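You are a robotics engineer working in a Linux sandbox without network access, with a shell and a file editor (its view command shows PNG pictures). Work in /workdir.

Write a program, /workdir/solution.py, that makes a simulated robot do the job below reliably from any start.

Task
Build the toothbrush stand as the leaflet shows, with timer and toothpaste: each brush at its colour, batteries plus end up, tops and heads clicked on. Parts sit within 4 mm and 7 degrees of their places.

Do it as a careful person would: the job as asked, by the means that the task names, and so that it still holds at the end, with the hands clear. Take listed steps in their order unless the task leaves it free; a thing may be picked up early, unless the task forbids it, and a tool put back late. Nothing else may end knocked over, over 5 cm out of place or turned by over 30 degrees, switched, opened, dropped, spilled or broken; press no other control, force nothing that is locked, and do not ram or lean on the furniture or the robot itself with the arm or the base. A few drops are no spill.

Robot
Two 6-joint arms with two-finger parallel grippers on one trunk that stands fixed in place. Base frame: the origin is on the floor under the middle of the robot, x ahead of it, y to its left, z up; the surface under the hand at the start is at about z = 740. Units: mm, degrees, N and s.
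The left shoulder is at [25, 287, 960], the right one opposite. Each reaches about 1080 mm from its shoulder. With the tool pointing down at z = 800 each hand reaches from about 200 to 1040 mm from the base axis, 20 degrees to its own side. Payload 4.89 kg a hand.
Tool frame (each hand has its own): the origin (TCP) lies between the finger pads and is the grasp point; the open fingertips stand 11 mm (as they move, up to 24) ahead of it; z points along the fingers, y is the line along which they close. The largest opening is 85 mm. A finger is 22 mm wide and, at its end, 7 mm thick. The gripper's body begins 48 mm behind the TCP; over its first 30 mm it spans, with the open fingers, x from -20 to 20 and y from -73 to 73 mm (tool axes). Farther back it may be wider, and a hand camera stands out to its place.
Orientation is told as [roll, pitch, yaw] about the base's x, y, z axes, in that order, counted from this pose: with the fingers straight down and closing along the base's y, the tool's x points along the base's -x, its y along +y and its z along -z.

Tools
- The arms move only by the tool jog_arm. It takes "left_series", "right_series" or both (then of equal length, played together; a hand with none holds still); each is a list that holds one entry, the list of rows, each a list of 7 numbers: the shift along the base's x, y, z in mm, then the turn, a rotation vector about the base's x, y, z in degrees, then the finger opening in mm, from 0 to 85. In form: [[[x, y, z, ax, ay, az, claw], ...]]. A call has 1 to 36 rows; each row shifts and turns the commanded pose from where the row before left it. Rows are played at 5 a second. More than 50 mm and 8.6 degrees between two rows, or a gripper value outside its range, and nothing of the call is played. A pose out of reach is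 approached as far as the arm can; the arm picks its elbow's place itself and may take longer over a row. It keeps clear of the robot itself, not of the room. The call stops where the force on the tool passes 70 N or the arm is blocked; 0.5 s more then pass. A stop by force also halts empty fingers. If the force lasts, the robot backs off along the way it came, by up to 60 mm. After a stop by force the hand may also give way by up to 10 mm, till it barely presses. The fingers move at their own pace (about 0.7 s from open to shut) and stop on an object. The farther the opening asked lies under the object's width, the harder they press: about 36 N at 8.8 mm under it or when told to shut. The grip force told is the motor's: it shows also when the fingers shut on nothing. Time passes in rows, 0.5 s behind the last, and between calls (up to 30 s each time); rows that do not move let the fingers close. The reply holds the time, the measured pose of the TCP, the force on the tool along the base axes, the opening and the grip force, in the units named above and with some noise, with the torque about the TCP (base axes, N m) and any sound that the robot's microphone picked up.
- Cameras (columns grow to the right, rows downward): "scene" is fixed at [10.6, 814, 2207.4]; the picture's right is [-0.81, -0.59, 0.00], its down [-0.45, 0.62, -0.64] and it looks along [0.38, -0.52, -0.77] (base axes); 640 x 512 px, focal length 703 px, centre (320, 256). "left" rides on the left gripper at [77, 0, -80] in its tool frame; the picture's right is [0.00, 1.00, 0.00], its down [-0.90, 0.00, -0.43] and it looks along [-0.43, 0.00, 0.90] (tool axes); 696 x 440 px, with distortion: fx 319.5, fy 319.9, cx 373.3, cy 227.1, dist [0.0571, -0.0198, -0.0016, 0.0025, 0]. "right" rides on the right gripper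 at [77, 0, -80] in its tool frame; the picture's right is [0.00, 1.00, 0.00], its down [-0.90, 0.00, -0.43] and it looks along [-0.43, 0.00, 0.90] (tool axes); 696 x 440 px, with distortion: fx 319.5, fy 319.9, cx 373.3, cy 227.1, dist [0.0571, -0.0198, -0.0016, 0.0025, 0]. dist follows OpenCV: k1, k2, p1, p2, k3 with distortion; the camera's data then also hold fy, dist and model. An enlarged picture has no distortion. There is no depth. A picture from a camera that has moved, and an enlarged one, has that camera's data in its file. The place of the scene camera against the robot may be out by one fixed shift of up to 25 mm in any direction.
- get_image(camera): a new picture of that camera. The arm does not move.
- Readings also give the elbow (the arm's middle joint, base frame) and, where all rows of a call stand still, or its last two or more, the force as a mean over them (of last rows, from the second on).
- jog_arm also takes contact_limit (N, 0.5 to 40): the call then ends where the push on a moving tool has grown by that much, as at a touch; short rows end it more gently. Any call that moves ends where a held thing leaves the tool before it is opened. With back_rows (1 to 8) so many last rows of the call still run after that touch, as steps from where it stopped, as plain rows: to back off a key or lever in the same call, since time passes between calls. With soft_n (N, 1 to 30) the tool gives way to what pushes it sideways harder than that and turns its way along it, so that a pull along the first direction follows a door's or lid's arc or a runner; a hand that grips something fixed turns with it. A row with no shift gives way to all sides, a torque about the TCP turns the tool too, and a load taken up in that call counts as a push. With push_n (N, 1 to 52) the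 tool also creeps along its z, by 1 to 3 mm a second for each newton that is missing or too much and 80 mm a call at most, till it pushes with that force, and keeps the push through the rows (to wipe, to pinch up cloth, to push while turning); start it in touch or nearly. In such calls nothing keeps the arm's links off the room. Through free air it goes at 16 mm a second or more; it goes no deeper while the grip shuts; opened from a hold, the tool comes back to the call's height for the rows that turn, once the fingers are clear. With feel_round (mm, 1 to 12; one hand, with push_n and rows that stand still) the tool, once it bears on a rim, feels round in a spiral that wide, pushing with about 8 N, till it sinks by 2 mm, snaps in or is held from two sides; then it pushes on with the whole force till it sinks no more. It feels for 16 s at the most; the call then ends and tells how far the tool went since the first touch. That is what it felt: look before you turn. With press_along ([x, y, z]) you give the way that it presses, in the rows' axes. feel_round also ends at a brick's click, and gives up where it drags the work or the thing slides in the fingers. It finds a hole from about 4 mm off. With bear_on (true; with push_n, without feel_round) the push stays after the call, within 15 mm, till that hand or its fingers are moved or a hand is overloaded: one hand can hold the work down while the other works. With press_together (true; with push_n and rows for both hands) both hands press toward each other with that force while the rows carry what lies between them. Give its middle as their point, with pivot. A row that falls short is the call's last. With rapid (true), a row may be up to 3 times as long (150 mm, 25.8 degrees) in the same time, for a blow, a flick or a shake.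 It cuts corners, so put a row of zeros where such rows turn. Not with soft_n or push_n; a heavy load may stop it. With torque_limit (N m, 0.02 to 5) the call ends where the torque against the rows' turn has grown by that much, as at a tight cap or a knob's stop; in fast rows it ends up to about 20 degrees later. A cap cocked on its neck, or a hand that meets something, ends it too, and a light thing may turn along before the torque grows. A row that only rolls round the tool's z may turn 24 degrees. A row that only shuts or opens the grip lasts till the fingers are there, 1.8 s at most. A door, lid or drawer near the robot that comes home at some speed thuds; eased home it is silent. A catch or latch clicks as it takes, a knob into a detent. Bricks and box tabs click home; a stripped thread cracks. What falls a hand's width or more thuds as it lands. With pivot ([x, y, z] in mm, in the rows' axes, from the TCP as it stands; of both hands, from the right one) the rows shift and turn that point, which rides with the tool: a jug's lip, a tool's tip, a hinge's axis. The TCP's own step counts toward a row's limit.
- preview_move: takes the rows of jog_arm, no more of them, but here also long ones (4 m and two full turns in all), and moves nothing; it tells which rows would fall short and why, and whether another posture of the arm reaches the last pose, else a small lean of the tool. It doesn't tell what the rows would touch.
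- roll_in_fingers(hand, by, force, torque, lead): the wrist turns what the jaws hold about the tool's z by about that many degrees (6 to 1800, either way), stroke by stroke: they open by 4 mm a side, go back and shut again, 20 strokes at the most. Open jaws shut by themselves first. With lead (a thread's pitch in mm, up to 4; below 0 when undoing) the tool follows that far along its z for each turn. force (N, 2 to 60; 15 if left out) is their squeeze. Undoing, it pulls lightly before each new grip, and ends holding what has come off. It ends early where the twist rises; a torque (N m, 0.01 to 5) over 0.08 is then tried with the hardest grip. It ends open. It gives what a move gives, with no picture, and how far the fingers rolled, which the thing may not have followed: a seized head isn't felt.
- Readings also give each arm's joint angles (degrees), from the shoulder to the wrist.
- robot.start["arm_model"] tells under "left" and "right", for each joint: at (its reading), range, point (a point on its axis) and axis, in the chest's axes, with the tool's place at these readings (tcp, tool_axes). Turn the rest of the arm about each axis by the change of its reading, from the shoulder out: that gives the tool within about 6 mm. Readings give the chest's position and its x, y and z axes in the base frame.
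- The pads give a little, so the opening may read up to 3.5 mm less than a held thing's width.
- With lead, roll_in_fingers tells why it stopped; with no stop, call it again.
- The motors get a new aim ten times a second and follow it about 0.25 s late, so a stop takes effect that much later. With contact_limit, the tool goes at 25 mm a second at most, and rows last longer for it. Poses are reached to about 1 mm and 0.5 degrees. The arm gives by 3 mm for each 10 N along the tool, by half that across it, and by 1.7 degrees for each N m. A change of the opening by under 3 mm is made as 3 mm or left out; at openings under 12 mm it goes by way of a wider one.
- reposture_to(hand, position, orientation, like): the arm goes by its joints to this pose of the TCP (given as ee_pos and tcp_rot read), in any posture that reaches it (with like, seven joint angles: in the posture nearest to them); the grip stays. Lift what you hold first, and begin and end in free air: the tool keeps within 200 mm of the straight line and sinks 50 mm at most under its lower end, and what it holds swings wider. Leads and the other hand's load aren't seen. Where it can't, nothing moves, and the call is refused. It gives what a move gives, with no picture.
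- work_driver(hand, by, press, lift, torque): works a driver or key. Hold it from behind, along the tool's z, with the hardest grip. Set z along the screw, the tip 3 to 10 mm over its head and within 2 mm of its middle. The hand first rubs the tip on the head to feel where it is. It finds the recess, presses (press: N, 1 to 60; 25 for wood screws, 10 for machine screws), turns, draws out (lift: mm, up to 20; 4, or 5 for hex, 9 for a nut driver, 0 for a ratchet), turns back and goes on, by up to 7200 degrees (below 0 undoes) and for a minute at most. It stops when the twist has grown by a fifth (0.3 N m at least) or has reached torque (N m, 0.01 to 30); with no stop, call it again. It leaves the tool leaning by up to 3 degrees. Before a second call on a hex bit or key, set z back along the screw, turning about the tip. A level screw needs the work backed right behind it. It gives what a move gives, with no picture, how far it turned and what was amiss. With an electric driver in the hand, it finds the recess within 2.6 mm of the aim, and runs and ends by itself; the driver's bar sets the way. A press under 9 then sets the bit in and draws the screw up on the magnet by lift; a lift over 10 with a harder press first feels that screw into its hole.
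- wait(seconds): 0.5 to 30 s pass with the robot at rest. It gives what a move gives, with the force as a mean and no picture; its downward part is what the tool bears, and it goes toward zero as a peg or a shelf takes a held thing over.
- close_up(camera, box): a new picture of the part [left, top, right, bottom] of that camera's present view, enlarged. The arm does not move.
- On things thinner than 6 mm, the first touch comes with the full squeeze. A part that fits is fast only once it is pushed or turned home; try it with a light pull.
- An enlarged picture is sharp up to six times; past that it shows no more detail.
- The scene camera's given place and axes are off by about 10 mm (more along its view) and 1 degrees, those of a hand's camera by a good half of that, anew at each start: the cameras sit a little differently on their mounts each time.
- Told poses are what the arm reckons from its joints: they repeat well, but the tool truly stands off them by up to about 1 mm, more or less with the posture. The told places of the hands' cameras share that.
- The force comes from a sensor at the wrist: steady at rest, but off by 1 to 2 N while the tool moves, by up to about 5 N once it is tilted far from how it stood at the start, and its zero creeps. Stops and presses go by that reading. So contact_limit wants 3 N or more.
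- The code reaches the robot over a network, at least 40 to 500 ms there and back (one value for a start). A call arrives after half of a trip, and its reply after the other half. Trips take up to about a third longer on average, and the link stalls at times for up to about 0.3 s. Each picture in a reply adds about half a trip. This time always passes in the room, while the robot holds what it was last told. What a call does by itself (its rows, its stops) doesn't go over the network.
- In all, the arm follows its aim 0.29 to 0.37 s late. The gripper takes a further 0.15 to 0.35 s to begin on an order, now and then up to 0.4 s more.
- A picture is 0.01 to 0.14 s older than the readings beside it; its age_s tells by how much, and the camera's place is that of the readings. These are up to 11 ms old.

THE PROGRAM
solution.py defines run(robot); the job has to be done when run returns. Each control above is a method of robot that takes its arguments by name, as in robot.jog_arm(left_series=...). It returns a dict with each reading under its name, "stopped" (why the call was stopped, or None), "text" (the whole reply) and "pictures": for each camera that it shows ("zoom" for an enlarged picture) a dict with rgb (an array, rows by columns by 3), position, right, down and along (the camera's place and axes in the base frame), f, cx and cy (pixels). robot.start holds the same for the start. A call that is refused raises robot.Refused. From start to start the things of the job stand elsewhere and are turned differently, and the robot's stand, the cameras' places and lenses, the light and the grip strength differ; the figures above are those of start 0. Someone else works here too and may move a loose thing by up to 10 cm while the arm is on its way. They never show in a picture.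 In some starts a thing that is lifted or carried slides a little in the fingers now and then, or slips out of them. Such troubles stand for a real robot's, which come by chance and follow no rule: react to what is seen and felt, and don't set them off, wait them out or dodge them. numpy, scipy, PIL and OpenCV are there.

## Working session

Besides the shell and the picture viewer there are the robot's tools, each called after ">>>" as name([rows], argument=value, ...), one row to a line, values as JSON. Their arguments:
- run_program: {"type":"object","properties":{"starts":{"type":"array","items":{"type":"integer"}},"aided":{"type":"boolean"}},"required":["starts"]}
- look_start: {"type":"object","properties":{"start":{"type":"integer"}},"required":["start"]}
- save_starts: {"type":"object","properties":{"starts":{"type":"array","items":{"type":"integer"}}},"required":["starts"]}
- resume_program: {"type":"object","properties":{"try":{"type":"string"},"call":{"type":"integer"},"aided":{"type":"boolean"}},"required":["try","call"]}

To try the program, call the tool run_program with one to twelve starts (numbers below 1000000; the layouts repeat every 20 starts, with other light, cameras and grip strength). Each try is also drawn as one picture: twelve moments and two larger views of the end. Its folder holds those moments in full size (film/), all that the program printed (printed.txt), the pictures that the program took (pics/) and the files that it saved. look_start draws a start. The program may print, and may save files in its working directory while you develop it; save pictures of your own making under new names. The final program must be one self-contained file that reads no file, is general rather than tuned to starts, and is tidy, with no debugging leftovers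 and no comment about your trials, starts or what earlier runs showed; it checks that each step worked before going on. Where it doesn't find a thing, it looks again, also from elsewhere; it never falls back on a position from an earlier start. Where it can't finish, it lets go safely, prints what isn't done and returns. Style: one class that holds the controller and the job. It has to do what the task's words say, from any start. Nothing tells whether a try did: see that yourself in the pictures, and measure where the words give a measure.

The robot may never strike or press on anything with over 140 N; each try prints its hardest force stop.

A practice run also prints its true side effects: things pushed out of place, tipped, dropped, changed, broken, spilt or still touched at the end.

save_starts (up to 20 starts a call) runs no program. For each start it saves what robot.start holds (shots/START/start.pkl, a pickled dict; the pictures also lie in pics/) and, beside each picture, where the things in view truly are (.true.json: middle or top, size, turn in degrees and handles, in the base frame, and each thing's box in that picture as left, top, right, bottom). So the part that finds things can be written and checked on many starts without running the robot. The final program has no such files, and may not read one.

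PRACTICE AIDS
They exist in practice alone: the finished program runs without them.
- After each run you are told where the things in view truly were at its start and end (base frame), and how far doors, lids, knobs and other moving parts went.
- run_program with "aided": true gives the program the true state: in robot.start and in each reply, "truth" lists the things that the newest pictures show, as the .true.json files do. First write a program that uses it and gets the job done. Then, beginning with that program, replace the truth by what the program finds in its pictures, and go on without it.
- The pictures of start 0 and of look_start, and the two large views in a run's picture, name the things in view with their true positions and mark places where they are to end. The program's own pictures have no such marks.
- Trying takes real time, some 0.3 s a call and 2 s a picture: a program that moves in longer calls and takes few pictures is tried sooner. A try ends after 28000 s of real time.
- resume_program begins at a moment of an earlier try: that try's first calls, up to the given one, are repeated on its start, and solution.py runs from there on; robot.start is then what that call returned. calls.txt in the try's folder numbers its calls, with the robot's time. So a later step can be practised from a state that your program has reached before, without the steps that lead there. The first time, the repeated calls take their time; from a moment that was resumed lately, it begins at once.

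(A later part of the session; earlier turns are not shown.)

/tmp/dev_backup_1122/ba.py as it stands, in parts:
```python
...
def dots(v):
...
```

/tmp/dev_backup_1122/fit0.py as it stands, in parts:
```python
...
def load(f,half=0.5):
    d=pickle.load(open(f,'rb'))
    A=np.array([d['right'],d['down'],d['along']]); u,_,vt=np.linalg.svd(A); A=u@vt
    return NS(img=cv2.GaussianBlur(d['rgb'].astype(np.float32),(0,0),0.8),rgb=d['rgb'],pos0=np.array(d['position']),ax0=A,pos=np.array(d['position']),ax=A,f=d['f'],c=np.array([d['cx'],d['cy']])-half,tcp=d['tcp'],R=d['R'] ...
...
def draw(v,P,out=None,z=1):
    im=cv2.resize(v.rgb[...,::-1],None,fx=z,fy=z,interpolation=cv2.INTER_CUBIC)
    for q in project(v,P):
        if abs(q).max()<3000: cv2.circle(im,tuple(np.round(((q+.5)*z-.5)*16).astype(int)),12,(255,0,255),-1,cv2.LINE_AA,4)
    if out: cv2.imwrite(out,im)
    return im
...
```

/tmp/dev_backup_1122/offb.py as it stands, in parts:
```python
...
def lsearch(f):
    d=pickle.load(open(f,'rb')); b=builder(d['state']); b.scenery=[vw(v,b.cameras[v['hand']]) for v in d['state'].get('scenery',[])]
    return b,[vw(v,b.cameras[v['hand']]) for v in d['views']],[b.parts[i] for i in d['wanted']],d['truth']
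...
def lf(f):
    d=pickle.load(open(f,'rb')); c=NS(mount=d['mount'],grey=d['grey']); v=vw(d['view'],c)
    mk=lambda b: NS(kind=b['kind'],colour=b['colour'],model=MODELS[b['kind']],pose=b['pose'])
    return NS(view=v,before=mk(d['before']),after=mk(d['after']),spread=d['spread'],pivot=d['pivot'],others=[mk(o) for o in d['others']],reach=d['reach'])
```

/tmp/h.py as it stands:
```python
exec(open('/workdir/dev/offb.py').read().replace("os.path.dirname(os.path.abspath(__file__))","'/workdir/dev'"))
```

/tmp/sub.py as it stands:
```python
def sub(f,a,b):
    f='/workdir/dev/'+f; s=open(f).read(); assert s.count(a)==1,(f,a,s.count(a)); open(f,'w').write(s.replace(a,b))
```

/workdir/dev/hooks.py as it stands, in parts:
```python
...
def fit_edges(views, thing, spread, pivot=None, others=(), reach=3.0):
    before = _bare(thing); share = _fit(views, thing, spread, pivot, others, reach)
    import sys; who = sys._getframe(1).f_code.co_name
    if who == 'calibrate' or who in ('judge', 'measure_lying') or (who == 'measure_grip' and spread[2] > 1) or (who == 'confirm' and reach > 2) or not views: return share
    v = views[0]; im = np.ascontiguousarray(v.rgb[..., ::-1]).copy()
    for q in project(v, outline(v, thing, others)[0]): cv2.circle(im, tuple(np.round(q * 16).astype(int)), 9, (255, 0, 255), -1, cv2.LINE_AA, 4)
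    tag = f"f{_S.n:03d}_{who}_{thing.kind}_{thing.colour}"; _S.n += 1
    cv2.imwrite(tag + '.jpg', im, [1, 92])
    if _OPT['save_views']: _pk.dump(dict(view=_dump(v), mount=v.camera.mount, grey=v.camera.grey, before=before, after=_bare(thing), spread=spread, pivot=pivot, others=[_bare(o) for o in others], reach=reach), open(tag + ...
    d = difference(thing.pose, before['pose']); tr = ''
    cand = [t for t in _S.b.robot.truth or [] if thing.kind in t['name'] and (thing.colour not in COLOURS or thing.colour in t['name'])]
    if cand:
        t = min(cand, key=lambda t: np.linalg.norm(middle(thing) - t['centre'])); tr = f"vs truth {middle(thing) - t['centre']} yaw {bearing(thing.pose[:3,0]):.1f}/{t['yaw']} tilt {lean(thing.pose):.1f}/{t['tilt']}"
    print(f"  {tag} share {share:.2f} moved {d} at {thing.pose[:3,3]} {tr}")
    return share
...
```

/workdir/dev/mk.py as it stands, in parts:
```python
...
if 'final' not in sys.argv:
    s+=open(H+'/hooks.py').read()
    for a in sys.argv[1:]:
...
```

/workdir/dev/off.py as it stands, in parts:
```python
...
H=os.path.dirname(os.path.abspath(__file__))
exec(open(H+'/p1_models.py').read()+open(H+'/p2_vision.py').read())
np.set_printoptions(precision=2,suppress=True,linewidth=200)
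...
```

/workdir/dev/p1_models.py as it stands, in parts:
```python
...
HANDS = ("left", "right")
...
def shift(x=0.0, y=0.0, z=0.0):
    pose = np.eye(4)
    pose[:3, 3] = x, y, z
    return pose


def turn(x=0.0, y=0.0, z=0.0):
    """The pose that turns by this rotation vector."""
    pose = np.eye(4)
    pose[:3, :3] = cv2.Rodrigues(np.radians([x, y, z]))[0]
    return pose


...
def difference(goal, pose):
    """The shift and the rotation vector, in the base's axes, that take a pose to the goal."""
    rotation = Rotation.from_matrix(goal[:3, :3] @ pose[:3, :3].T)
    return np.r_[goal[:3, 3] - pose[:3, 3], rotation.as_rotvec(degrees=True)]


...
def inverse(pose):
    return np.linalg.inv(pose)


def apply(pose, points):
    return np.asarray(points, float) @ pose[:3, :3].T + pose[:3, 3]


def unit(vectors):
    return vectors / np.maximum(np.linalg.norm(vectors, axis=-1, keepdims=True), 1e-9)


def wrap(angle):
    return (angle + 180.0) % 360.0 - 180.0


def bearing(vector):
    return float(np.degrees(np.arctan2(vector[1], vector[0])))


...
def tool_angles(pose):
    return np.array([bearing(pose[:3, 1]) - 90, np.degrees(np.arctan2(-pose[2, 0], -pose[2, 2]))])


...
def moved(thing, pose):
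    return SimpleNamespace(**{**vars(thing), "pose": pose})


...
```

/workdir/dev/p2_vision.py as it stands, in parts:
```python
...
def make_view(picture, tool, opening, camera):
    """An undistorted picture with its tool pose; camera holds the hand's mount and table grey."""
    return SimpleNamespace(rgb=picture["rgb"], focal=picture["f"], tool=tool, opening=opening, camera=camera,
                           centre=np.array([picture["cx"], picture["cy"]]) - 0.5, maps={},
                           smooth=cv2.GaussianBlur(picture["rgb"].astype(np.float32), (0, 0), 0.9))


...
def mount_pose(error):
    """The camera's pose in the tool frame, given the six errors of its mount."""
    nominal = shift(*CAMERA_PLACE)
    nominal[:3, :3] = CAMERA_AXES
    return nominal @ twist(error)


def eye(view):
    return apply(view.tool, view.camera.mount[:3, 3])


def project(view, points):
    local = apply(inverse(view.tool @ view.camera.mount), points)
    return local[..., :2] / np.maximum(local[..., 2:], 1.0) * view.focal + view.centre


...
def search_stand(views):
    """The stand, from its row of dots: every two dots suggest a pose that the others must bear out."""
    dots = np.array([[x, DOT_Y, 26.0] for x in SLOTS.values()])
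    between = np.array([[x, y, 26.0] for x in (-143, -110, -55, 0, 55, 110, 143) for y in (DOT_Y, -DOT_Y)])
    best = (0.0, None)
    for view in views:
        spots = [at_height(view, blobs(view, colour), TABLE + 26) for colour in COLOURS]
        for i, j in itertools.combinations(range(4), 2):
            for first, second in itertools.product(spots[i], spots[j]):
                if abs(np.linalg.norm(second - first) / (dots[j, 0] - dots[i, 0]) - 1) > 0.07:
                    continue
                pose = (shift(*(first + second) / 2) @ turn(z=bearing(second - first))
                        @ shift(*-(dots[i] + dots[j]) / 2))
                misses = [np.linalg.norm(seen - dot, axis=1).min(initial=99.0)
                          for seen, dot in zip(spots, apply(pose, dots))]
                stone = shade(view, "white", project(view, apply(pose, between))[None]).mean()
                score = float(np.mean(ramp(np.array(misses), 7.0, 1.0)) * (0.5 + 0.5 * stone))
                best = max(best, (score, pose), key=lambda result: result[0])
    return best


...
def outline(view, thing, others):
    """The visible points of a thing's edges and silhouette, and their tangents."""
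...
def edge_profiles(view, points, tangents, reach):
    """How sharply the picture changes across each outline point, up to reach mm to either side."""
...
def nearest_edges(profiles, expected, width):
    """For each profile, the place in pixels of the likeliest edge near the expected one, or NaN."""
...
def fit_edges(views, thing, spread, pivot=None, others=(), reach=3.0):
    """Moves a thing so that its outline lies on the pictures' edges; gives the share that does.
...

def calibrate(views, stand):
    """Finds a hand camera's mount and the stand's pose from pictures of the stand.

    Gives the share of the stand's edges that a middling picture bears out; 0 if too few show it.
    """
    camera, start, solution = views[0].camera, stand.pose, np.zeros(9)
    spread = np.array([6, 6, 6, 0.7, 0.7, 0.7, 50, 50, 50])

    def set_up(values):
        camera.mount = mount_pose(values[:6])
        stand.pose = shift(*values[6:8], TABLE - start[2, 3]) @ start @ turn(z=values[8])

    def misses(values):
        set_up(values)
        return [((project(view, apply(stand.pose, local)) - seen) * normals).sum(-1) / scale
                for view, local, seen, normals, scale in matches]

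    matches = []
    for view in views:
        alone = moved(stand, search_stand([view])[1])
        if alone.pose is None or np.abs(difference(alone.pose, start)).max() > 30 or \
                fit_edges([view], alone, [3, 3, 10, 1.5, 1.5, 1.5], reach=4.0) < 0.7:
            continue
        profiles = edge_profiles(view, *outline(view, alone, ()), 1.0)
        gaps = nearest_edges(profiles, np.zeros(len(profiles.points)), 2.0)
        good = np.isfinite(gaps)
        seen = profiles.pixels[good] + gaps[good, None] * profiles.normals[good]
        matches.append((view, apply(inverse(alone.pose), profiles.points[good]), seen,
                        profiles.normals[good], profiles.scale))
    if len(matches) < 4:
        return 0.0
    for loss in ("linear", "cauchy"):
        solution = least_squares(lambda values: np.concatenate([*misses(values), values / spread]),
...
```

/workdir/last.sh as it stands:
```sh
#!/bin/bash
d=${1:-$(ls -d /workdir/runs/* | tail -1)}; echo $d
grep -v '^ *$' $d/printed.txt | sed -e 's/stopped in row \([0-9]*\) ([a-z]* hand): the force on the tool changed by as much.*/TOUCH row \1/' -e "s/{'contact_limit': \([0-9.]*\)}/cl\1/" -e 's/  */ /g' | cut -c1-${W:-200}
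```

View /tmp/o.png

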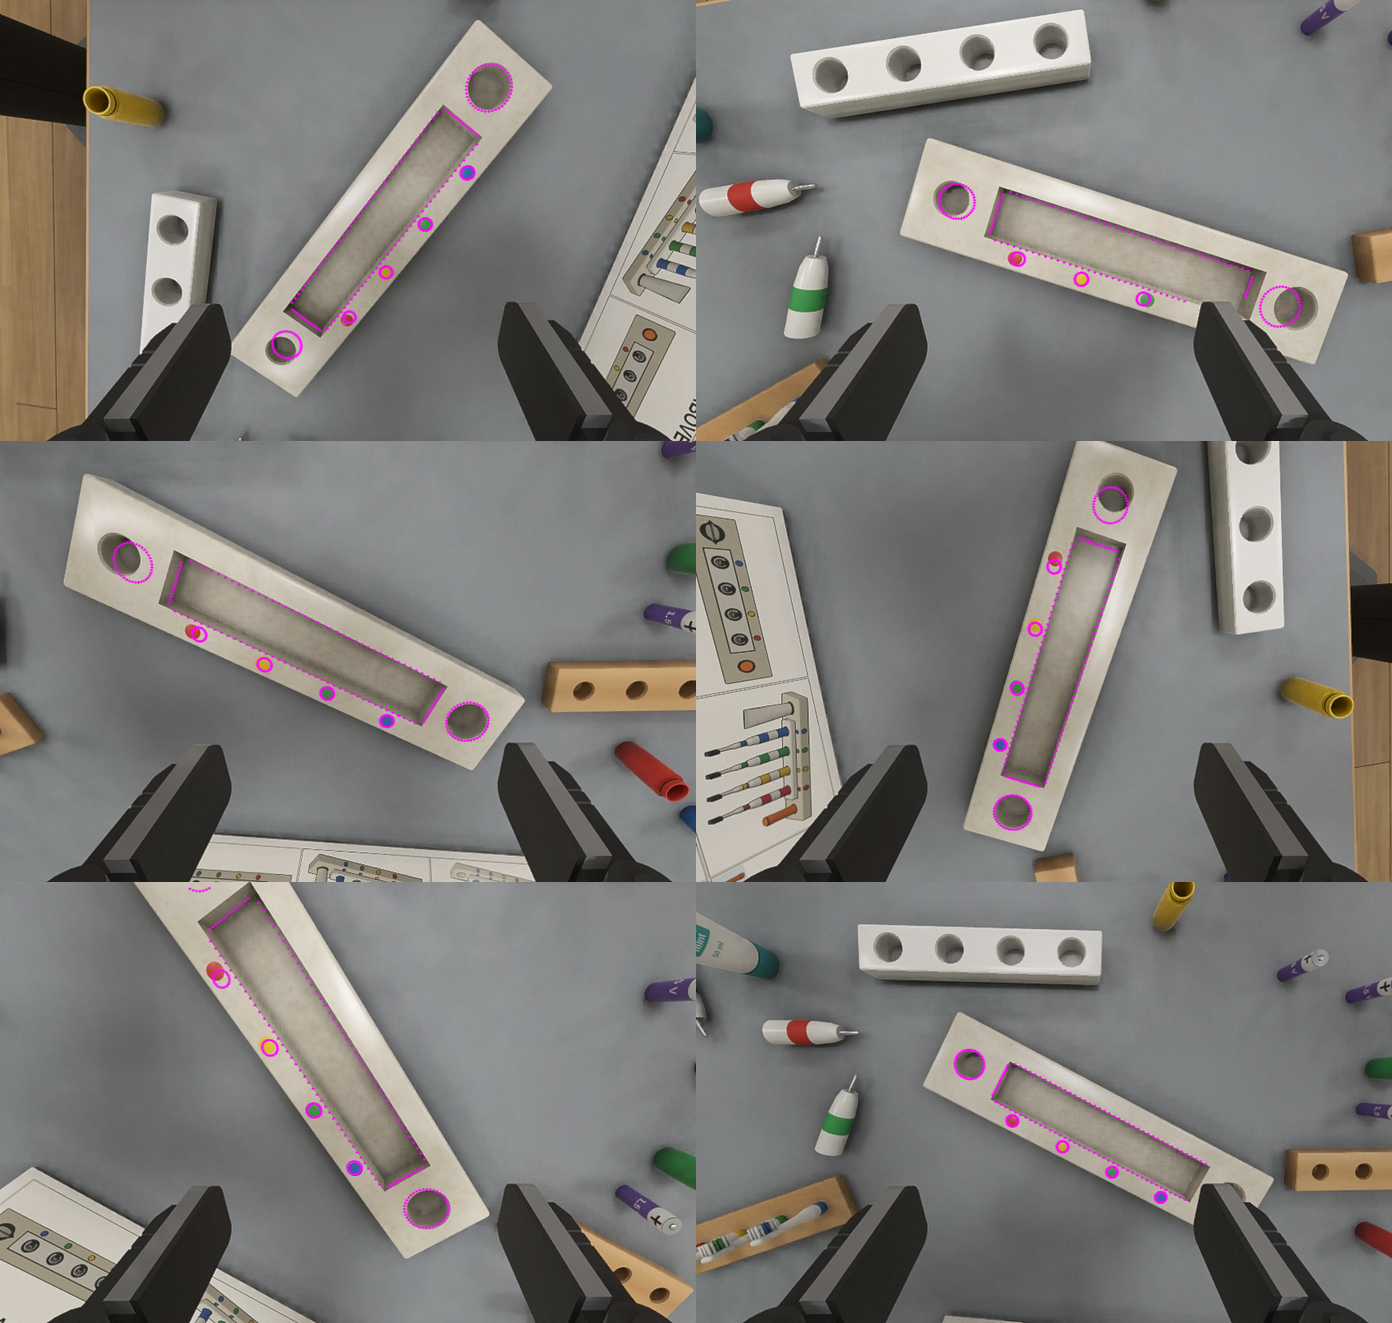

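```bash
cd /workdir; grep -h 'calibrate' runs/0[23]*/printed.txt | sed 's/.*mount \[//; s/\].*//' | sort -u | python -c "
import sys,numpy as np
A=np.array([l.split() for l in sys.stdin if len(l.split())==6],float); print(len(A),A.mean(0).round(2),A.std(0).round(2),np.abs(A).max(0)); print(np.sort(np.abs(A[:,:3]@[-.43,0,.9]))[-12:].round(1))"
cd dev; python - <<'E'
exec(open('/tmp/sub.py').read())
sub('p2_vision.py','''                if abs(np.linalg.norm(second - first) / (dots[j, 0] - dots[i, 0]) - 1) > 0.07:
                    continue
                pose = (shift(*(first + second) / 2) @ turn(z=bearing(second - first))
                        @ shift(*-(dots[i] + dots[j]) / 2))
                misses = [np.linalg.norm(seen - dot, axis=1).min(initial=99.0)
                          for seen, dot in zip(spots, apply(pose, dots))]
''','''                scale = np.linalg.norm(second - first) / (dots[j, 0] - dots[i, 0])
                if abs(scale - 1) > 0.12:
                    continue
                scaled = dots * [scale, scale, 1]
                pose = (shift(*(first + second) / 2) @ turn(z=bearing(second - first))
                        @ shift(*-(scaled[i] + scaled[j]) / 2))
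                misses = [np.linalg.norm(seen - dot, axis=1).min(initial=99.0)
                          for seen, dot in zip(spots, apply(pose, scaled))]
''')
sub('p2_vision.py','''def calibrate(views, stand):
    """Finds a hand camera's mount and the stand's pose from pictures of the stand.

    Gives the share of the stand's edges that a middling picture bears out; 0 if too few show it.
    """
''','''def match_stand(view, stand):
    """The stand's edges in one picture from a camera that may be nearer or farther than told, or None."""
    pose = search_stand([view])[1]
    if pose is None or np.abs(difference(pose, stand.pose)).max() > 40:
        return None
    toward = unit(eye(view) - pose[:3, 3])
    trials = [moved(stand, shift(*toward * nearer) @ pose) for nearer in range(-28, 29, 7)]
    shares = [fit_edges([view], trial, [3, 3, 10, 1.5, 1.5, 1.5], reach=4.0) for trial in trials]
    if max(shares) < 0.7:
        return None
    best = trials[np.argmax(shares)]
    profiles = edge_profiles(view, *outline(view, best, ()), 1.0)
    gaps = nearest_edges(profiles, np.zeros(len(profiles.points)), 2.0)
    good = np.isfinite(gaps)
    return SimpleNamespace(view=view, points=apply(inverse(best.pose), profiles.points[good]), scale=profiles.scale,
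                           pixels=(profiles.pixels + gaps[:, None] * profiles.normals)[good],
                           normals=profiles.normals[good])


def calibrate(views, stand):
    """Finds a hand camera's mount and the stand's pose from pictures of the stand.

    Gives the share of the stand's edges that a middling picture bears out; 0 if too few sides are shown.
    """
''')
sub('p2_vision.py','''        return [((project(view, apply(stand.pose, local)) - seen) * normals).sum(-1) / scale
                for view, local, seen, normals, scale in matches]

    matches = []
    for view in views:
        alone = moved(stand, search_stand([view])[1])
        if alone.pose is None or np.abs(difference(alone.pose, start)).max() > 30 or \\
                fit_edges([view], alone, [3, 3, 10, 1.5, 1.5, 1.5], reach=4.0) < 0.7:
            continue
        profiles = edge_profiles(view, *outline(view, alone, ()), 1.0)
        gaps = nearest_edges(profiles, np.zeros(len(profiles.points)), 2.0)
        good = np.isfinite(gaps)
        seen = profiles.pixels[good] + gaps[good, None] * profiles.normals[good]
        matches.append((view, apply(inverse(alone.pose), profiles.points[good]), seen,
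                        profiles.normals[good], profiles.scale))
    if len(matches) < 4:
        return 0.0
''','''        return [((project(match.view, apply(stand.pose, match.points)) - match.pixels) * match.normals).sum(-1)
                / match.scale for match in matches]

    matches = [match for match in (match_stand(view, stand) for view in views) if match]
    if len(matches) < 4 or np.ptp([wrap(tool_angles(match.view.tool)[0]) for match in matches]) < 60:
        return 0.0
''')
sub('hooks.py',"if who == 'calibrate' or who in ('judge', 'measure_lying')","if who in ('match_stand', '<listcomp>', 'judge', 'measure_lying')")
E
cat > /tmp/cal.py <<'E'
exec(open('/tmp/h.py').read())
def cal_views(d):
    """far and close views of the right and left hand, from the pics of a run"""
    sf=sorted(glob.glob(d+'/search_*.pkl'),key=lambda f:int(f.split('_')[-1][:-4]))[0]; last=int(sf.split('_')[-1][:-4])
    b,views,_,truth=lsearch(sf); pics=[]
    for f in sorted(glob.glob(d+'/pics/*_zoom.json')):
        n=int(os.path.basename(f).split('_')[0])
        if n>last: continue
        j=json.load(open(f)); C=shift(*j['position']); U,_,V=np.linalg.svd(np.array([j['right'],j['down'],j['along']]).T); C[:3,:3]=U@V
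        pics.append((n,j,C,cv2.imread(f[:-4]+'png')[...,::-1].copy()))
    pics.sort(key=lambda p:p[0])
    told={'left':inverse(views[0].tool)@pics[0][2],'right':inverse(views[4].tool)@pics[4][2]}
    out={h:[v for v in views[:8] if v.camera is b.cameras[h]] for h in HANDS}; close={h:[] for h in HANDS}
    for k,(n,j,C,rgb) in enumerate(pics[8:]):
        if abs(j['f']-views[4].focal)<1 and k<6 and j['cx']==pics[4][1]['cx']: hand='right'
        elif abs(j['f']-views[0].focal)<1 and j['cx']==pics[0][1]['cx']: hand='left'
        else: continue
        close[hand].append(make_view(dict(rgb=rgb,**j),C@inverse(told[hand]),85.,b.cameras[hand]))
    return b,out,close,told,truth
E
cat > /tmp/t42.py <<'E'
import os
os.environ['OMP_NUM_THREADS']=os.environ['OPENBLAS_NUM_THREADS']='1'
exec(open('/tmp/cal.py').read())
for d in sys.argv[1:]:
  b,far,close,told,truth=cal_views(d)
  for h in HANDS[::-1]:
    old=difference(b.cameras[h].mount,mount_pose(np.zeros(6))); res=[]
    for extra in (0,14,-14):
      m0=mount_pose(np.array([0,0,extra,0,0,0.])); b.cameras[h].mount=m0
      s0=search_stand(far[h])[0]; sc,b.stand.pose=search_stand(close[h][-2:]); t=time.time(); n=sum(match_stand(v,b.stand) is not None for v in close[h]+far[h]); t=time.time()-t
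      q=calibrate(close[h]+far[h],b.stand); new=difference(b.cameras[h].mount,mount_pose(np.zeros(6)))
      res.append('[far %.2f close %.2f n%d q%.2f d%.1f st%.1f]'%(s0,sc,n,q,np.linalg.norm((new-old)[:3]),np.linalg.norm(b.stand.pose[:2,3]-truth[0]['centre'][:2])))
      if not extra: keep=new
    print(d[-12:],h[0],len(close[h]),keep[:3],*res,'%.1fs'%t,flush=True)
E
(python /tmp/t42.py /workdir/runs/038_start1[46]* & python /tmp/t42.py /workdir/runs/038_start17*; wait)
```

```text
038_start170 r 6 [-4.98  1.21  1.36] [far 1.00 close 1.00 n8 q0.95 d0.5 st0.8] [far 1.00 close 1.00 n8 q0.95 d0.5 st0.8] [far 1.00 close 1.00 n8 q0.95 d0.5 st0.8] 1.6s
038_start140 r 6 [-2.28  0.08 -3.33] [far 1.00 close 0.93 n9 q0.93 d1.1 st1.3] [far 1.00 close 0.91 n9 q0.94 d1.1 st1.3] [far 1.00 close 0.94 n9 q0.93 d1.1 st1.3] 1.8s
038_start140 l 1 [  7.15  -1.01 -11.5 ] [far 1.00 close 0.99 n4 q0.82 d1.5 st1.1] [far 1.00 close 0.95 n4 q0.83 d1.5 st1.1] [far 1.00 close 0.98 n4 q0.82 d1.5 st1.0] 0.7s
038_start170 l 1 [ 5.45  2.41 -8.85] [far 1.00 close 0.92 n5 q0.68 d1.0 st0.5] [far 1.00 close 0.92 n5 q0.68 d1.1 st0.5] [far 1.00 close 0.93 n5 q0.69 d0.9 st0.6] 0.9s
038_start172 r 6 [ 4.37 -0.11 -8.08] [far 1.00 close 0.97 n7 q0.85 d1.9 st2.3] [far 1.00 close 0.97 n7 q0.83 d1.9 st2.3] [far 1.00 close 0.97 n7 q0.83 d1.9 st2.3] 1.4s
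038_start160 r 6 [-5.96  2.87 13.04] [far 1.00 close 0.96 n9 q0.95 d4.4 st0.2] [far 1.00 close 0.96 n9 q0.95 d4.3 st0.2] [far 1.00 close 0.96 n9 q0.95 d4.4 st0.2] 1.6s
038_start172 l 1 [-5.04  3.1  -4.17] [far 1.00 close 1.00 n4 q0.87 d0.5 st0.6] [far 1.00 close 1.00 n4 q0.88 d0.5 st0.6] [far 1.00 close 1.00 n4 q0.90 d0.5 st0.6] 0.7s
038_start160 l 1 [-1.28 -2.33 -4.04] [far 1.00 close 1.00 n4 q0.94 d1.1 st1.0] [far 1.00 close 1.00 n4 q0.94 d1.2 st1.0] [far 1.00 close 1.00 n4 q0.94 d1.0 st1.0] 0.6s
038_start179 r 6 [ 1.24 -0.13  2.16] [far 1.00 close 1.00 n9 q0.77 d0.3 st1.8] [far 1.00 close 1.00 n9 q0.77 d0.4 st1.8] [far 1.00 close 1.00 n9 q0.77 d0.3 st1.8] 1.6s
038_start167 r 6 [ 1.76 -1.45 -3.65] [far 1.00 close 1.00 n8 q0.97 d1.7 st0.9] [far 1.00 close 1.00 n9 q0.96 d1.6 st0.9] [far 1.00 close 1.00 n8 q0.96 d1.7 st0.9] 1.7s
038_start179 l 1 [0. 0. 0.] [far 1.00 close 1.00 n2 q0.00 d12.1 st8.4] [far 1.00 close 1.00 n2 q0.00 d7.2 st8.0] [far 1.00 close 1.00 n2 q0.00 d25.2 st8.9] 0.4s
038_start167 l 1 [-0.78 -2.16  4.56] [far 1.00 close 1.00 n5 q0.92 d1.9 st0.7] [far 1.00 close 0.99 n4 q0.92 d2.2 st0.8] [far 1.00 close 1.00 n4 q0.92 d2.2 st0.8] 0.7sTraceback (most recent call last):
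  File "<string>", line 3, in <module>
    A=np.array([l.split() for l in sys.stdin if len(l.split())==6],float); print(len(A),A.mean(0).round(2),A.std(0).round(2),np.abs(A).max(0)); print(np.sort(np.abs(A[:,:3]@[-.43,0,.9]))[-12:].round(1))
ValueError: could not convert string to float: 'File'
```

```bash
cd /workdir; grep -h '^  calibrate' runs/038*/printed.txt; ls runs/038_start179/pics | wc -l; ls runs/038_start179/pics | grep json | tr '\n' ' ' | cut -c1-700; grep -h '^  calibrate' runs/0[23]*/printed.txt | sed 's/.*mount \[//; s/\].*//' | sort -u | python -c "
import sys,numpy as np
A=np.array([l.split() for l in sys.stdin if len(l.split())==6],float); print(len(A),A.mean(0).round(2),A.std(0).round(2),np.abs(A).max(0)); print(np.sort(np.abs(A[:,:3]@[-.43,0,.9]))[-12:].round(1))"
```

```text
  calibrate 10 q 0.92 mount [-3.29 -0.36 -3.3  -0.36 -0.25  0.18] stand [ 694.91 -112.68  740.  ] 61.65
  calibrate 10 q 0.93 mount [  7.22   0.49 -11.48   0.24  -0.06   0.49] stand [ 694.89 -111.57  740.  ] 61.60
  calibrate 10 q 0.88 mount [-3.36 -0.51 13.9  -0.45 -0.3   0.39] stand [ 692.64 -116.45  740.  ] 61.51
  calibrate 10 q 0.94 mount [-1.98 -1.47 -4.31 -0.21 -0.3  -0.55] stand [ 694.88 -112.47  740.  ] 61.63
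  calibrate 10 q 0.96 mount [ 0.46 -0.46 -3.95  0.11  0.53 -0.25] stand [543.13 -55.28 740.  ] -90.08
  calibrate 10 q 0.93 mount [-0.09 -3.85  4.06  0.42 -0.02  0.5 ] stand [542.7  -55.76 740.  ] -90.02
  calibrate 10 q 0.95 mount [-4.68  1.59  1.53  0.23  0.02  0.22] stand [548.07   6.97 740.  ] -102.08
  calibrate 10 q 0.82 mount [ 4.89  1.62 -9.17 -0.29  0.27 -0.18] stand [548.27   6.   740.  ] -102.15
  calibrate 10 q 0.76 mount [ 5.76 -1.02 -7.22 -0.48 -0.11 -0.02] stand [734.01   7.99 740.  ] -84.32
  calibrate 10 q 0.93 mount [-5.46  2.99 -3.93 -0.32  0.16 -0.29] stand [733.9    8.43 740.  ] -84.26
  calibrate 10 q 0.77 mount [ 1.52  0.03  2.26  0.26  0.55 -0.11] stand [ 681.05 -148.11  740.  ] 92.76
  calibrate 10 q 0.93 mount [-6.93 -5.61  8.22  0.58  0.36  0.16] stand [ 680.59 -149.04  740.  ] 92.76
300
000_left.json 000_right.json 000_scene.json 005_zoom.json 008_zoom.json 012_zoom.json 016_zoom.json 021_zoom.json 025_zoom.json 028_zoom.json 032_zoom.json 036_zoom.json 040_zoom.json 044_zoom.json 048_zoom.json 052_zoom.json 055_zoom.json 059_zoom.json 063_zoom.json 068_zoom.json 072_zoom.json 075_zoom.json 079_zoom.json 083_zoom.json 086_zoom.json 091_zoom.json 095_zoom.json 101_zoom.json 109_zoom.json 113_zoom.json 116_zoom.json 122_zoom.json 129_zoom.json 132_zoom.json 136_zoom.json 142_zoom.json 149_zoom.json 152_zoom.json 155_zoom.json 161_zoom.json 169_zoom.json 172_zoom.json 177_zoom.json 182_zoom.json 190_zoom.json 195_zoom.json 198_zoom.json 205_zoom.json 212_zoom.json 216_zoom.jso
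139 [ 0.26 -0.1   0.3   0.    0.03  0.05] [4.57 3.5  6.41 0.36 0.32 0.33] [12.57 11.67 16.82  0.95  0.9   0.91]
[13.  13.1 13.4 13.4 13.5 13.8 14.  14.1 14.6 15.2 16.8 18.7]
```

```bash
cd /workdir; ls runs/038_start179/search*; for n in 005 021 055 059 068 072 075; do python -c "
import json;j=json.load(open('runs/038_start179/pics/${n}_zoom.json'));print($n,j['f'],j['cx'],j['cy'],j['position'])"; done; sed -n 1,12p runs/038_start179/calls.txt | cut -c1-120
```

```text
runs/038_start179/search_182.pkl
runs/038_start179/search_384.pkl
runs/038_start179/search_504.pkl
runs/038_start179/search_553.pkl
runs/038_start179/search_69.pkl
1 2.0 s jog_arm
2 4.8 s jog_arm
3 6.0 s wait
4 6.3 s close_up
5 9.4 s jog_arm
6 10.7 s wait
7 10.9 s close_up
8 14.6 s jog_arm
9 15.9 s wait
10 16.2 s close_up
11 19.3 s jog_arm
12 20.6 s wait  File "<string>", line 2
    import json;j=json.load(open('runs/038_start179/pics/005_zoom.json'));print(005,j['f'],j['cx'],j['cy'],j['position'])
                                                                                ^^
SyntaxError: leading zeros in decimal integer literals are not permitted; use an 0o prefix for octal integers
  File "<string>", line 2
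    import json;j=json.load(open('runs/038_start179/pics/021_zoom.json'));print(021,j['f'],j['cx'],j['cy'],j['position'])
                                                                                ^
SyntaxError: leading zeros in decimal integer literals are not permitted; use an 0o prefix for octal integers
  File "<string>", line 2
    import json;j=json.load(open('runs/038_start179/pics/055_zoom.json'));print(055,j['f'],j['cx'],j['cy'],j['position'])
                                                                                ^
SyntaxError: leading zeros in decimal integer literals are not permitted; use an 0o prefix for octal integers
  File "<string>", line 2
    import json;j=json.load(open('runs/038_start179/pics/059_zoom.json'));print(059,j['f'],j['cx'],j['cy'],j['position'])
                                                                                ^
SyntaxError: leading zeros in decimal integer literals are not permitted; use an 0o prefix for octal integers
  File "<string>", line 2
    import json;j=json.load(open('runs/038_start179/pics/068_zoom.json'));print(068,j['f'],j['cx'],j['cy'],j['position'])
                                                                                ^
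SyntaxError: leading zeros in decimal integer literals are not permitted; use an 0o prefix for octal integers
  File "<string>", line 2
    import json;j=json.load(open('runs/038_start179/pics/072_zoom.json'));print(072,j['f'],j['cx'],j['cy'],j['position'])
                                                                                ^
SyntaxError: leading zeros in decimal integer literals are not permitted; use an 0o prefix for octal integers
  File "<string>", line 2
    import json;j=json.load(open('runs/038_start179/pics/075_zoom.json'));print(075,j['f'],j['cx'],j['cy'],j['position'])
                                                                                ^
SyntaxError: leading zeros in decimal integer literals are not permitted; use an 0o prefix for octal integers
```

```bash
cd /workdir; sed -i 's/if n>last: continue/if n>100: continue/; s/enumerate(pics\[8:\])/enumerate(pics[8:22])/' /tmp/cal.py; (python /tmp/t42.py /workdir/runs/038_start1[46]* /workdir/runs/037_start14[04] & python /tmp/t42.py /workdir/runs/038_start17* /workdir/runs/037_start15*; wait) | sort | grep ' l '
```

```text
037_start140 l 5 [  7.14  -0.46 -11.25] [far 1.00 close 0.52 n7 q0.77 d5.9 st0.9] [far 1.00 close 0.52 n5 q0.82 d5.7 st0.9] [far 1.00 close 0.50 n7 q0.76 d5.8 st0.9] 1.2s
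037_start144 l 6 [ 1.98 11.17 -1.12] [far 1.00 close 1.00 n8 q0.90 d1.3 st1.3] [far 1.00 close 1.00 n9 q0.92 d0.9 st1.3] [far 1.00 close 1.00 n9 q0.93 d0.9 st1.3] 1.7s
038_start140 l 6 [  7.2   -0.18 -11.36] [far 1.00 close 0.96 n9 q0.93 d0.7 st1.0] [far 1.00 close 0.96 n9 q0.87 d0.7 st1.0] [far 1.00 close 0.96 n9 q0.93 d0.7 st1.0] 2.5s
038_start160 l 6 [-1.36 -2.43 -4.37] [far 1.00 close 0.94 n9 q0.95 d1.1 st1.0] [far 1.00 close 0.94 n9 q0.95 d1.1 st1.0] [far 1.00 close 0.96 n9 q0.94 d1.1 st1.0] 1.4s
038_start167 l 6 [-0.1  -3.18  4.37] [far 1.00 close 1.00 n10 q0.92 d0.7 st0.1] [far 1.00 close 1.00 n9 q0.92 d0.8 st0.1] [far 1.00 close 1.00 n9 q0.93 d0.8 st0.1] 1.6s
038_start170 l 6 [ 6.2   1.79 -8.89] [far 1.00 close 1.00 n10 q0.80 d1.4 st0.6] [far 1.00 close 1.00 n10 q0.81 d1.4 st0.6] [far 1.00 close 1.00 n10 q0.81 d1.4 st0.6] 2.4s
038_start172 l 6 [-5.06  2.83 -3.87] [far 1.00 close 1.00 n9 q0.92 d0.4 st0.6] [far 1.00 close 1.00 n9 q0.92 d0.4 st0.6] [far 1.00 close 1.00 n9 q0.92 d0.4 st0.6] 1.6s
038_start179 l 6 [-5.27 -5.25  8.83] [far 1.00 close 1.00 n7 q0.92 d1.8 st0.2] [far 1.00 close 1.00 n7 q0.92 d1.8 st0.2] [far 1.00 close 1.00 n7 q0.92 d1.8 st0.2] 1.6sTraceback (most recent call last):
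  File "/tmp/t42.py", line 10, in <module>
    s0=search_stand(far[h])[0]; sc,b.stand.pose=search_stand(close[h][-2:]); t=time.time(); n=sum(match_stand(v,b.stand) is not None for v in close[h]+far[h]); t=time.time()-t
                                                                                              ~~~^^^^^^^^^^^^^^^^^^^^^^^^^^^^^^^^^^^^^^^^^^^^^^^^^^^^^^^^^^^^^
  File "/tmp/t42.py", line 10, in <genexpr>
    s0=search_stand(far[h])[0]; sc,b.stand.pose=search_stand(close[h][-2:]); t=time.time(); n=sum(match_stand(v,b.stand) is not None for v in close[h]+far[h]); t=time.time()-t
                                                                                                  ~~~~~~~~~~~^^^^^^^^^^^
  File "<string>", line 828, in match_stand
  File "<string>", line 84, in difference
TypeError: 'NoneType' object is not subscriptable
```

```bash
cd /workdir; W=210 ./last.sh runs/038_start167 | grep -B7 -A3 'INSERT top yellow' | cut -c1-230; echo; W=210 ./last.sh runs/038_start140 | grep -B6 -A2 'INSERT paste' | cut -c1-230
```

```text
 f046_grasp_top_yellow share 0.93 moved [ 0.1 -0.04 0.07 -0.01 0.09 -0. ] at [ 451.52 -333.57 740.07] vs truth [ 0.59 -0.57 0.57] yaw -30.1/140.0 tilt 0.1/0
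 #350 t746.0 r n15 d[ 0. 0. -75.09] cl8.0 -> [451.7, -334.1, 780.4] [0.0, 0.0, 0.2] F[-0.1, -0.1, 0.2] o38.4/0.1 
 #351 t747.4 r n1 d[0. 0. 0.] -> [451.7, -334.1, 780.3] [0.0, 0.0, 0.2] F[0.2, -0.1, 0.1] o22.8/44.1 
 grip True [ 0.3 -0.29 40.15] axis [ -0. -0. -57.3] x [-49.47 -28.92 0. ] colour 1.00
 f047_measure_both_barrel_yellow share 0.91 moved [ 0.78 0.19 0. 0. 0. -0. ] at [543.08 -29.14 750.18] vs truth [ 0.08 -0.14 0.18] yaw -90.0/-27.0 tilt 0.0/0
 #357 t765.9 r n22 d[ 0. 0. -28.08] cl8.0 -> [543.8, -28.5, 841.9] [0.1, 0.0, 45.2] F[-0.1, -0.1, 1.5] o22.8/45.1 TOUCH row 22
 #358 t769.2 r n14 d[ 0. 0. -26.57] cl40.0 -> [545.4, -27.0, 840.3] [-0.1, -0.7, 45.2] F[-0.4, 0.1, 1.5] o22.8/44.9 heard: snap TOUCH row 13
 INSERT top yellow left -0.0 True
 #359 t770.7 r n1 d[0. 0. 0.] -> [545.4, -27.1, 839.1] [-0.1, -0.7, 45.2] F[0.1, 0.4, -0.4] o33.3/0.0 
 f048_is_in_place_top_yellow share 0.92 moved [ 0.67 0.43 0. -0. 0. -0. ] at [543.75 -28.72 800.18] vs truth [ 0.75 0.28 -0.32] yaw -90.0/-174.0 tilt 0.0/0
== take top green call 362 t 773.7 wall 893

 #548 t1074.9 r n5 d[ 0. 0. -23.12] cl8.0 -> [525.6, -445.9, 869.4] [0.2, 0.0, -30.2] F[0.3, 0.1, 0.2] o23.5/0.1 
 #549 t1076.5 r n1 d[0. 0. 0.] -> [525.5, -445.8, 869.4] [0.2, 0.0, -30.2] F[0.5, 0.2, 0.3] o7.3/49.5 
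 f086_measure_grip_paste_teal share 0.49 moved [-0.58 1.22 -0.12 -0.17 -0.28 -0.55] at [762.22 13.79 848.18] vs truth [-0.84 0.96 -0.82] yaw 60.8/60.0 tilt 0.2/0
 grip True [ -0.24 -0.97 134.17] axis [ 0. 0.2 -57.3] x [57.3 -0.33 0. ] colour 0.18
 f087_measure_both_stand_None share 0.86 moved [-0.18 -0.37 -0.09 -0. 0. 0.3 ] at [ 694.86 -112.96 739.86] vs truth [-0.14 0.04 -0.14] yaw 61.8/62.0 tilt 0.0/0
 #555 t1096.2 r n17 d[ 0. 0. -28.05] cl8.0 -> [763.5, 12.7, 877.0] [0.0, -0.2, -118.6] F[0.6, -0.1, -0.4] o7.3/49.8 
 INSERT paste teal left -3.0 False
 #556 t1097.6 r n1 d[0. 0. 0.] -> [763.5, 12.7, 877.0] [0.0, -0.2, -118.6] F[0.6, -0.1, 0.2] o16.7/0.1 
 f088_is_in_place_paste_teal share 0.78 moved [-0.37 0.13 0. -0. -0. -2.03] at [762.11 13.17 745.86] vs truth [-0.89 -0.83 -0.14] yaw 59.7/60.0 tilt 0.0/0
```

```bash
cd /workdir; python - <<'E'
exec(open('/tmp/h.py').read())
ims=[]
for f in ['runs/038_start140/f086_measure_grip_paste_teal.pkl',glob.glob('runs/038_start170/f*_measure_grip_paste_teal.pkl')[0],glob.glob('runs/038_start167/f*_measure_grip_paste_teal.pkl')[0]]:
    x=lf(f); ims.append(draw(x.view,[x.before],3)[330:1200,750:1450])
cv2.imwrite('/tmp/o.png',np.hstack(ims))
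E
```

```text
(no output)
```

View /tmp/o.png

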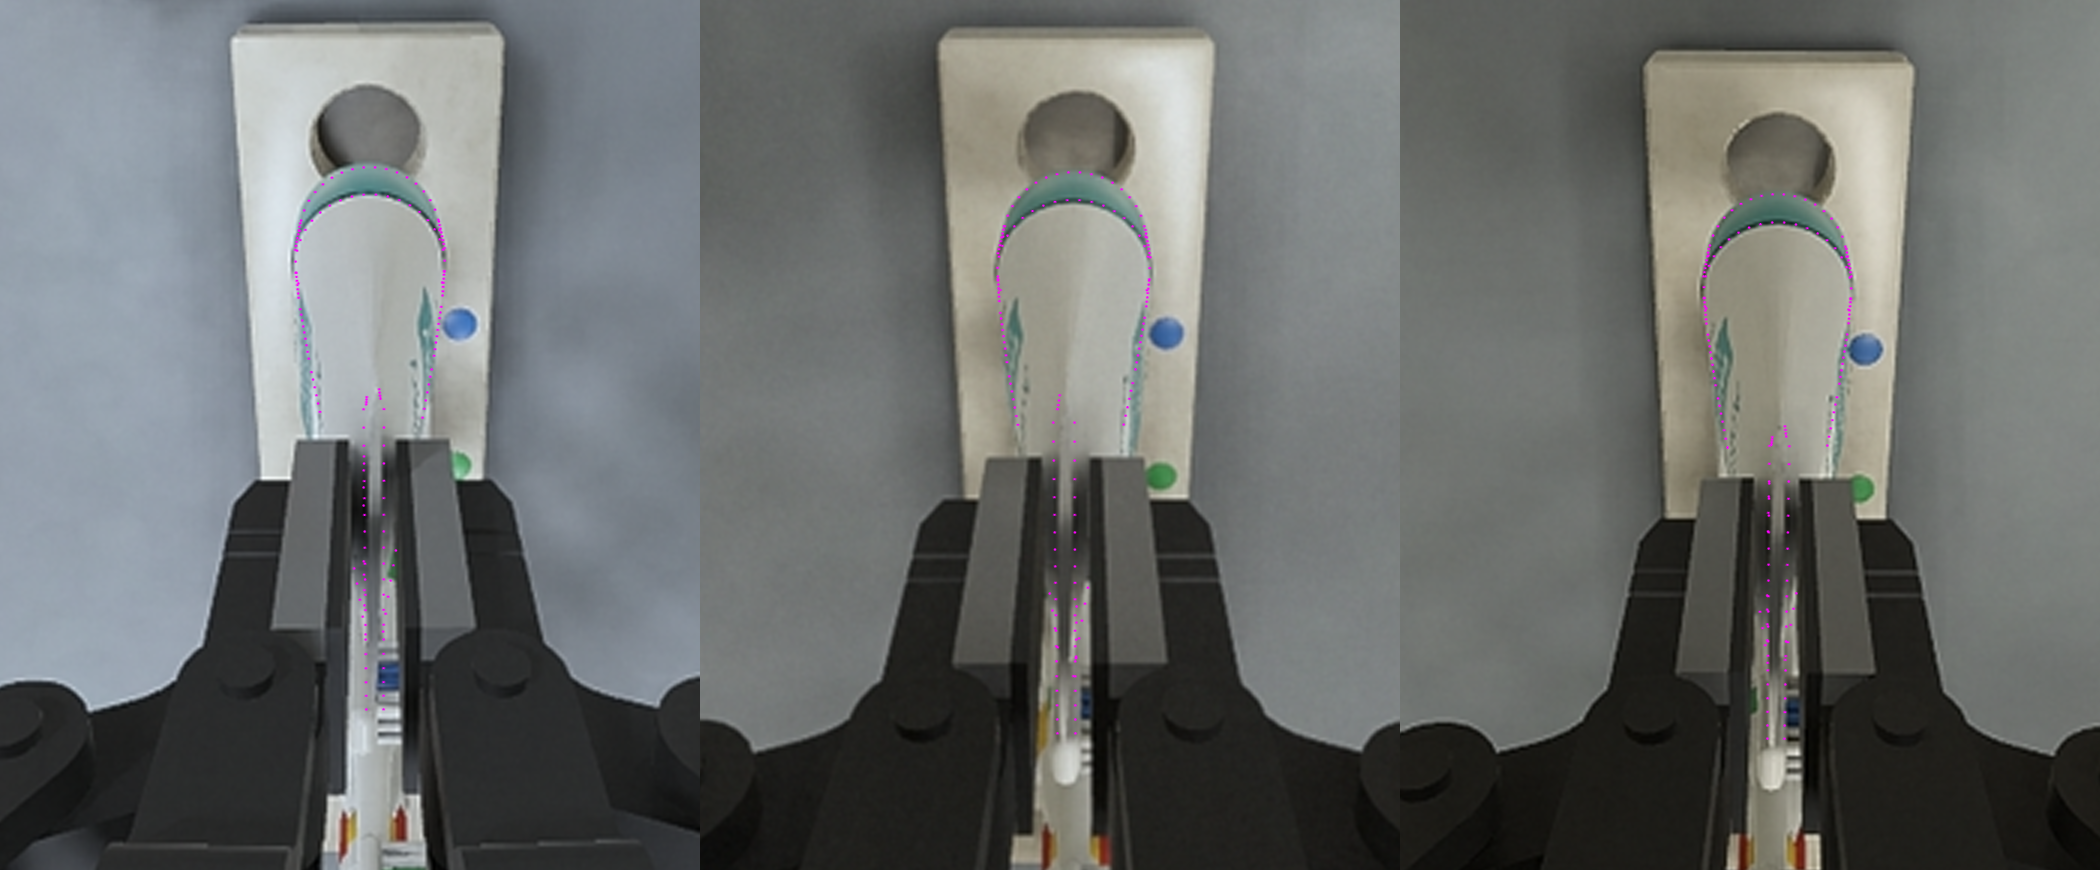

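```bash
cd /workdir; python - <<'E'
import glob,re,collections,numpy as np
D=collections.defaultdict(list)
for d in glob.glob('runs/03[2-8]_*'):
    if d.endswith(('037_start140','038_start160','136')): continue
    for l in open(d+'/printed.txt'):
        m=re.match(r'  f\d+_(confirm|grasp|measure_grip|measure_both|is_in_place)_([a-z]+)_\w+ share ([\d.]+)',l)
        if m: D[m[1],m[2]].append(float(m[3]))
for k in sorted(D): print(k,len(D[k]),'med',np.median(D[k]).round(2),sorted(D[k])[:7])
E
```

```text
('confirm', 'barrel') 116 med 0.98 [0.94, 0.94, 0.96, 0.97, 0.97, 0.97, 0.97]
('confirm', 'battery') 95 med 0.98 [0.95, 0.95, 0.96, 0.96, 0.96, 0.96, 0.97]
('confirm', 'head') 83 med 0.98 [0.85, 0.87, 0.87, 0.89, 0.9, 0.91, 0.91]
('confirm', 'liner') 30 med 0.78 [0.5, 0.55, 0.58, 0.6, 0.61, 0.65, 0.66]
('confirm', 'paste') 22 med 0.73 [0.63, 0.66, 0.68, 0.69, 0.7, 0.71, 0.71]
('confirm', 'timer') 21 med 0.86 [0.64, 0.82, 0.83, 0.84, 0.84, 0.84, 0.84]
('confirm', 'top') 91 med 0.9 [0.83, 0.83, 0.84, 0.84, 0.84, 0.85, 0.85]
('grasp', 'barrel') 138 med 0.98 [0.19, 0.48, 0.52, 0.56, 0.61, 0.62, 0.79]
('grasp', 'battery') 101 med 0.98 [0.69, 0.76, 0.79, 0.86, 0.86, 0.88, 0.89]
('grasp', 'head') 87 med 0.96 [0.84, 0.86, 0.86, 0.88, 0.88, 0.89, 0.9]
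('grasp', 'liner') 30 med 0.95 [0.91, 0.91, 0.91, 0.91, 0.92, 0.93, 0.93]
('grasp', 'paste') 23 med 0.79 [0.71, 0.73, 0.75, 0.75, 0.76, 0.76, 0.77]
('grasp', 'timer') 24 med 0.84 [0.78, 0.79, 0.79, 0.8, 0.8, 0.82, 0.83]
('grasp', 'top') 216 med 0.91 [0.01, 0.01, 0.03, 0.04, 0.05, 0.08, 0.81]
('is_in_place', 'barrel') 102 med 0.99 [0.94, 0.96, 0.96, 0.96, 0.96, 0.96, 0.96]
('is_in_place', 'battery') 87 med 1.0 [0.85, 0.9, 0.9, 0.92, 0.92, 0.94, 0.96]
('is_in_place', 'head') 153 med 0.85 [0.47, 0.47, 0.47, 0.5, 0.51, 0.51, 0.51]
('is_in_place', 'liner') 27 med 0.87 [0.72, 0.77, 0.78, 0.81, 0.81, 0.82, 0.82]
('is_in_place', 'paste') 39 med 0.72 [0.63, 0.64, 0.64, 0.64, 0.66, 0.66, 0.67]
('is_in_place', 'timer') 39 med 0.73 [0.58, 0.59, 0.61, 0.66, 0.66, 0.67, 0.67]
('is_in_place', 'top') 85 med 0.91 [0.36, 0.84, 0.84, 0.84, 0.85, 0.85, 0.86]
('measure_both', 'barrel') 192 med 0.94 [0.82, 0.84, 0.85, 0.85, 0.86, 0.87, 0.87]
('measure_both', 'liner') 102 med 0.92 [0.8, 0.82, 0.83, 0.83, 0.85, 0.85, 0.86]
('measure_both', 'stand') 69 med 0.9 [0.6, 0.6, 0.62, 0.63, 0.7, 0.71, 0.71]
('measure_both', 'top') 77 med 0.83 [0.71, 0.73, 0.74, 0.75, 0.76, 0.77, 0.78]
('measure_grip', 'barrel') 95 med 0.98 [0.43, 0.67, 0.7, 0.76, 0.76, 0.78, 0.79]
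('measure_grip', 'battery') 74 med 0.96 [0.72, 0.73, 0.76, 0.85, 0.86, 0.87, 0.88]
('measure_grip', 'head') 82 med 0.96 [0.85, 0.86, 0.87, 0.87, 0.9, 0.91, 0.91]
('measure_grip', 'liner') 27 med 0.92 [0.6, 0.61, 0.66, 0.9, 0.9, 0.9, 0.9]
('measure_grip', 'paste') 24 med 0.64 [0.49, 0.5, 0.53, 0.57, 0.57, 0.57, 0.58]
('measure_grip', 'timer') 21 med 0.62 [0.5, 0.51, 0.55, 0.56, 0.56, 0.59, 0.61]
('measure_grip', 'top') 153 med 0.93 [0.48, 0.61, 0.64, 0.68, 0.69, 0.7, 0.7]
```

```bash
cd /workdir; cat > /tmp/t43.py <<'E'
import os
os.environ['OMP_NUM_THREADS']=os.environ['OPENBLAS_NUM_THREADS']='1'
exec(open('/tmp/h.py').read())
import collections
D=collections.defaultdict(list)
for d in sorted(glob.glob('/workdir/runs/03[578]_*')):
    if 'The stand is complete' not in open(d+'/printed.txt').read(): continue
    for f in sorted(glob.glob(d+'/f*_is_in_place_*.pkl'))[-6:]:
        x=lf(f); row=[]
        for move in ([0,0,0],[0,30,0],[0,0,10],[27,0,0]):
            p=x.before.pose@shift(*move); t=moved(x.before,p); q=fit_edges([x.view],t,x.spread,others=x.others); m=difference(t.pose,p)
            row+=[q,np.linalg.norm(m[:3]),abs(m[5])]
        D[x.before.kind].append(row)
for k,v in D.items():
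    v=np.array(v); print(k,len(v),'present share',np.sort(v[:,0])[:6],'miss',v[:,1].max().round(1),v[:,2].max().round(1))
    for j,n in ((3,'aside'),(6,'higher'),(9,'along')): print('    ',n,np.sort(v[:,j]*(v[:,j+1]<3.5))[-6:])
E
python /tmp/t43.py
```

```text
head 56 present share [0.47 0.49 0.51 0.52 0.53 0.53] miss 2.2 2.8
     aside [0.38 0.38 0.41 0.44 0.46 0.46]
     higher [0.67 0.67 0.68 0.7  0.7  0.73]
     along [0.41 0.43 0.44 0.45 0.48 0.57]
timer 14 present share [0.62 0.65 0.65 0.66 0.66 0.67] miss 2.5 0.0
     aside [0.23 0.25 0.26 0.26 0.27 0.29]
     higher [0.5  0.5  0.51 0.51 0.54 0.54]
     along [0.29 0.32 0.33 0.37 0.41 0.48]
paste 14 present share [0.7  0.74 0.74 0.75 0.75 0.76] miss 3.2 1.8
     aside [0.28 0.28 0.31 0.32 0.38 0.42]
     higher [0.7  0.7  0.72 0.75 0.77 0.79]
     along [0.21 0.23 0.27 0.28 0.35 0.39]
```

```bash
cd /workdir; sed -i 's/row+=\[q,np.linalg.norm(m\[:3\]),abs(m\[5\])\]/row+=[likeness([x.view],t,others=x.others)[0],np.linalg.norm(m[:3]),abs(m[5])]/' /tmp/t43.py; python /tmp/t43.py
```

```text
head 56 present share [0. 0. 0. 0. 0. 0.] miss 2.2 2.8
     aside [0.02 0.02 0.05 0.14 0.24 0.26]
     higher [0.49 0.49 0.53 0.56 0.57 0.58]
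     along [0.1  0.1  0.1  0.11 0.12 0.22]
timer 14 present share [0.26 0.33 0.62 0.74 0.75 0.8 ] miss 2.5 0.0
     aside [0.   0.   0.   0.   0.01 0.02]
     higher [0.83 0.92 0.93 0.93 0.93 0.94]
     along [0.01 0.04 0.07 0.08 0.15 0.18]
paste 14 present share [0. 0. 0. 0. 0. 0.] miss 3.2 1.8
     aside [0. 0. 0. 0. 0. 0.]
     higher [0.   0.   0.   0.29 0.31 0.36]
     along [0.   0.   0.   0.01 0.02 0.16]
```

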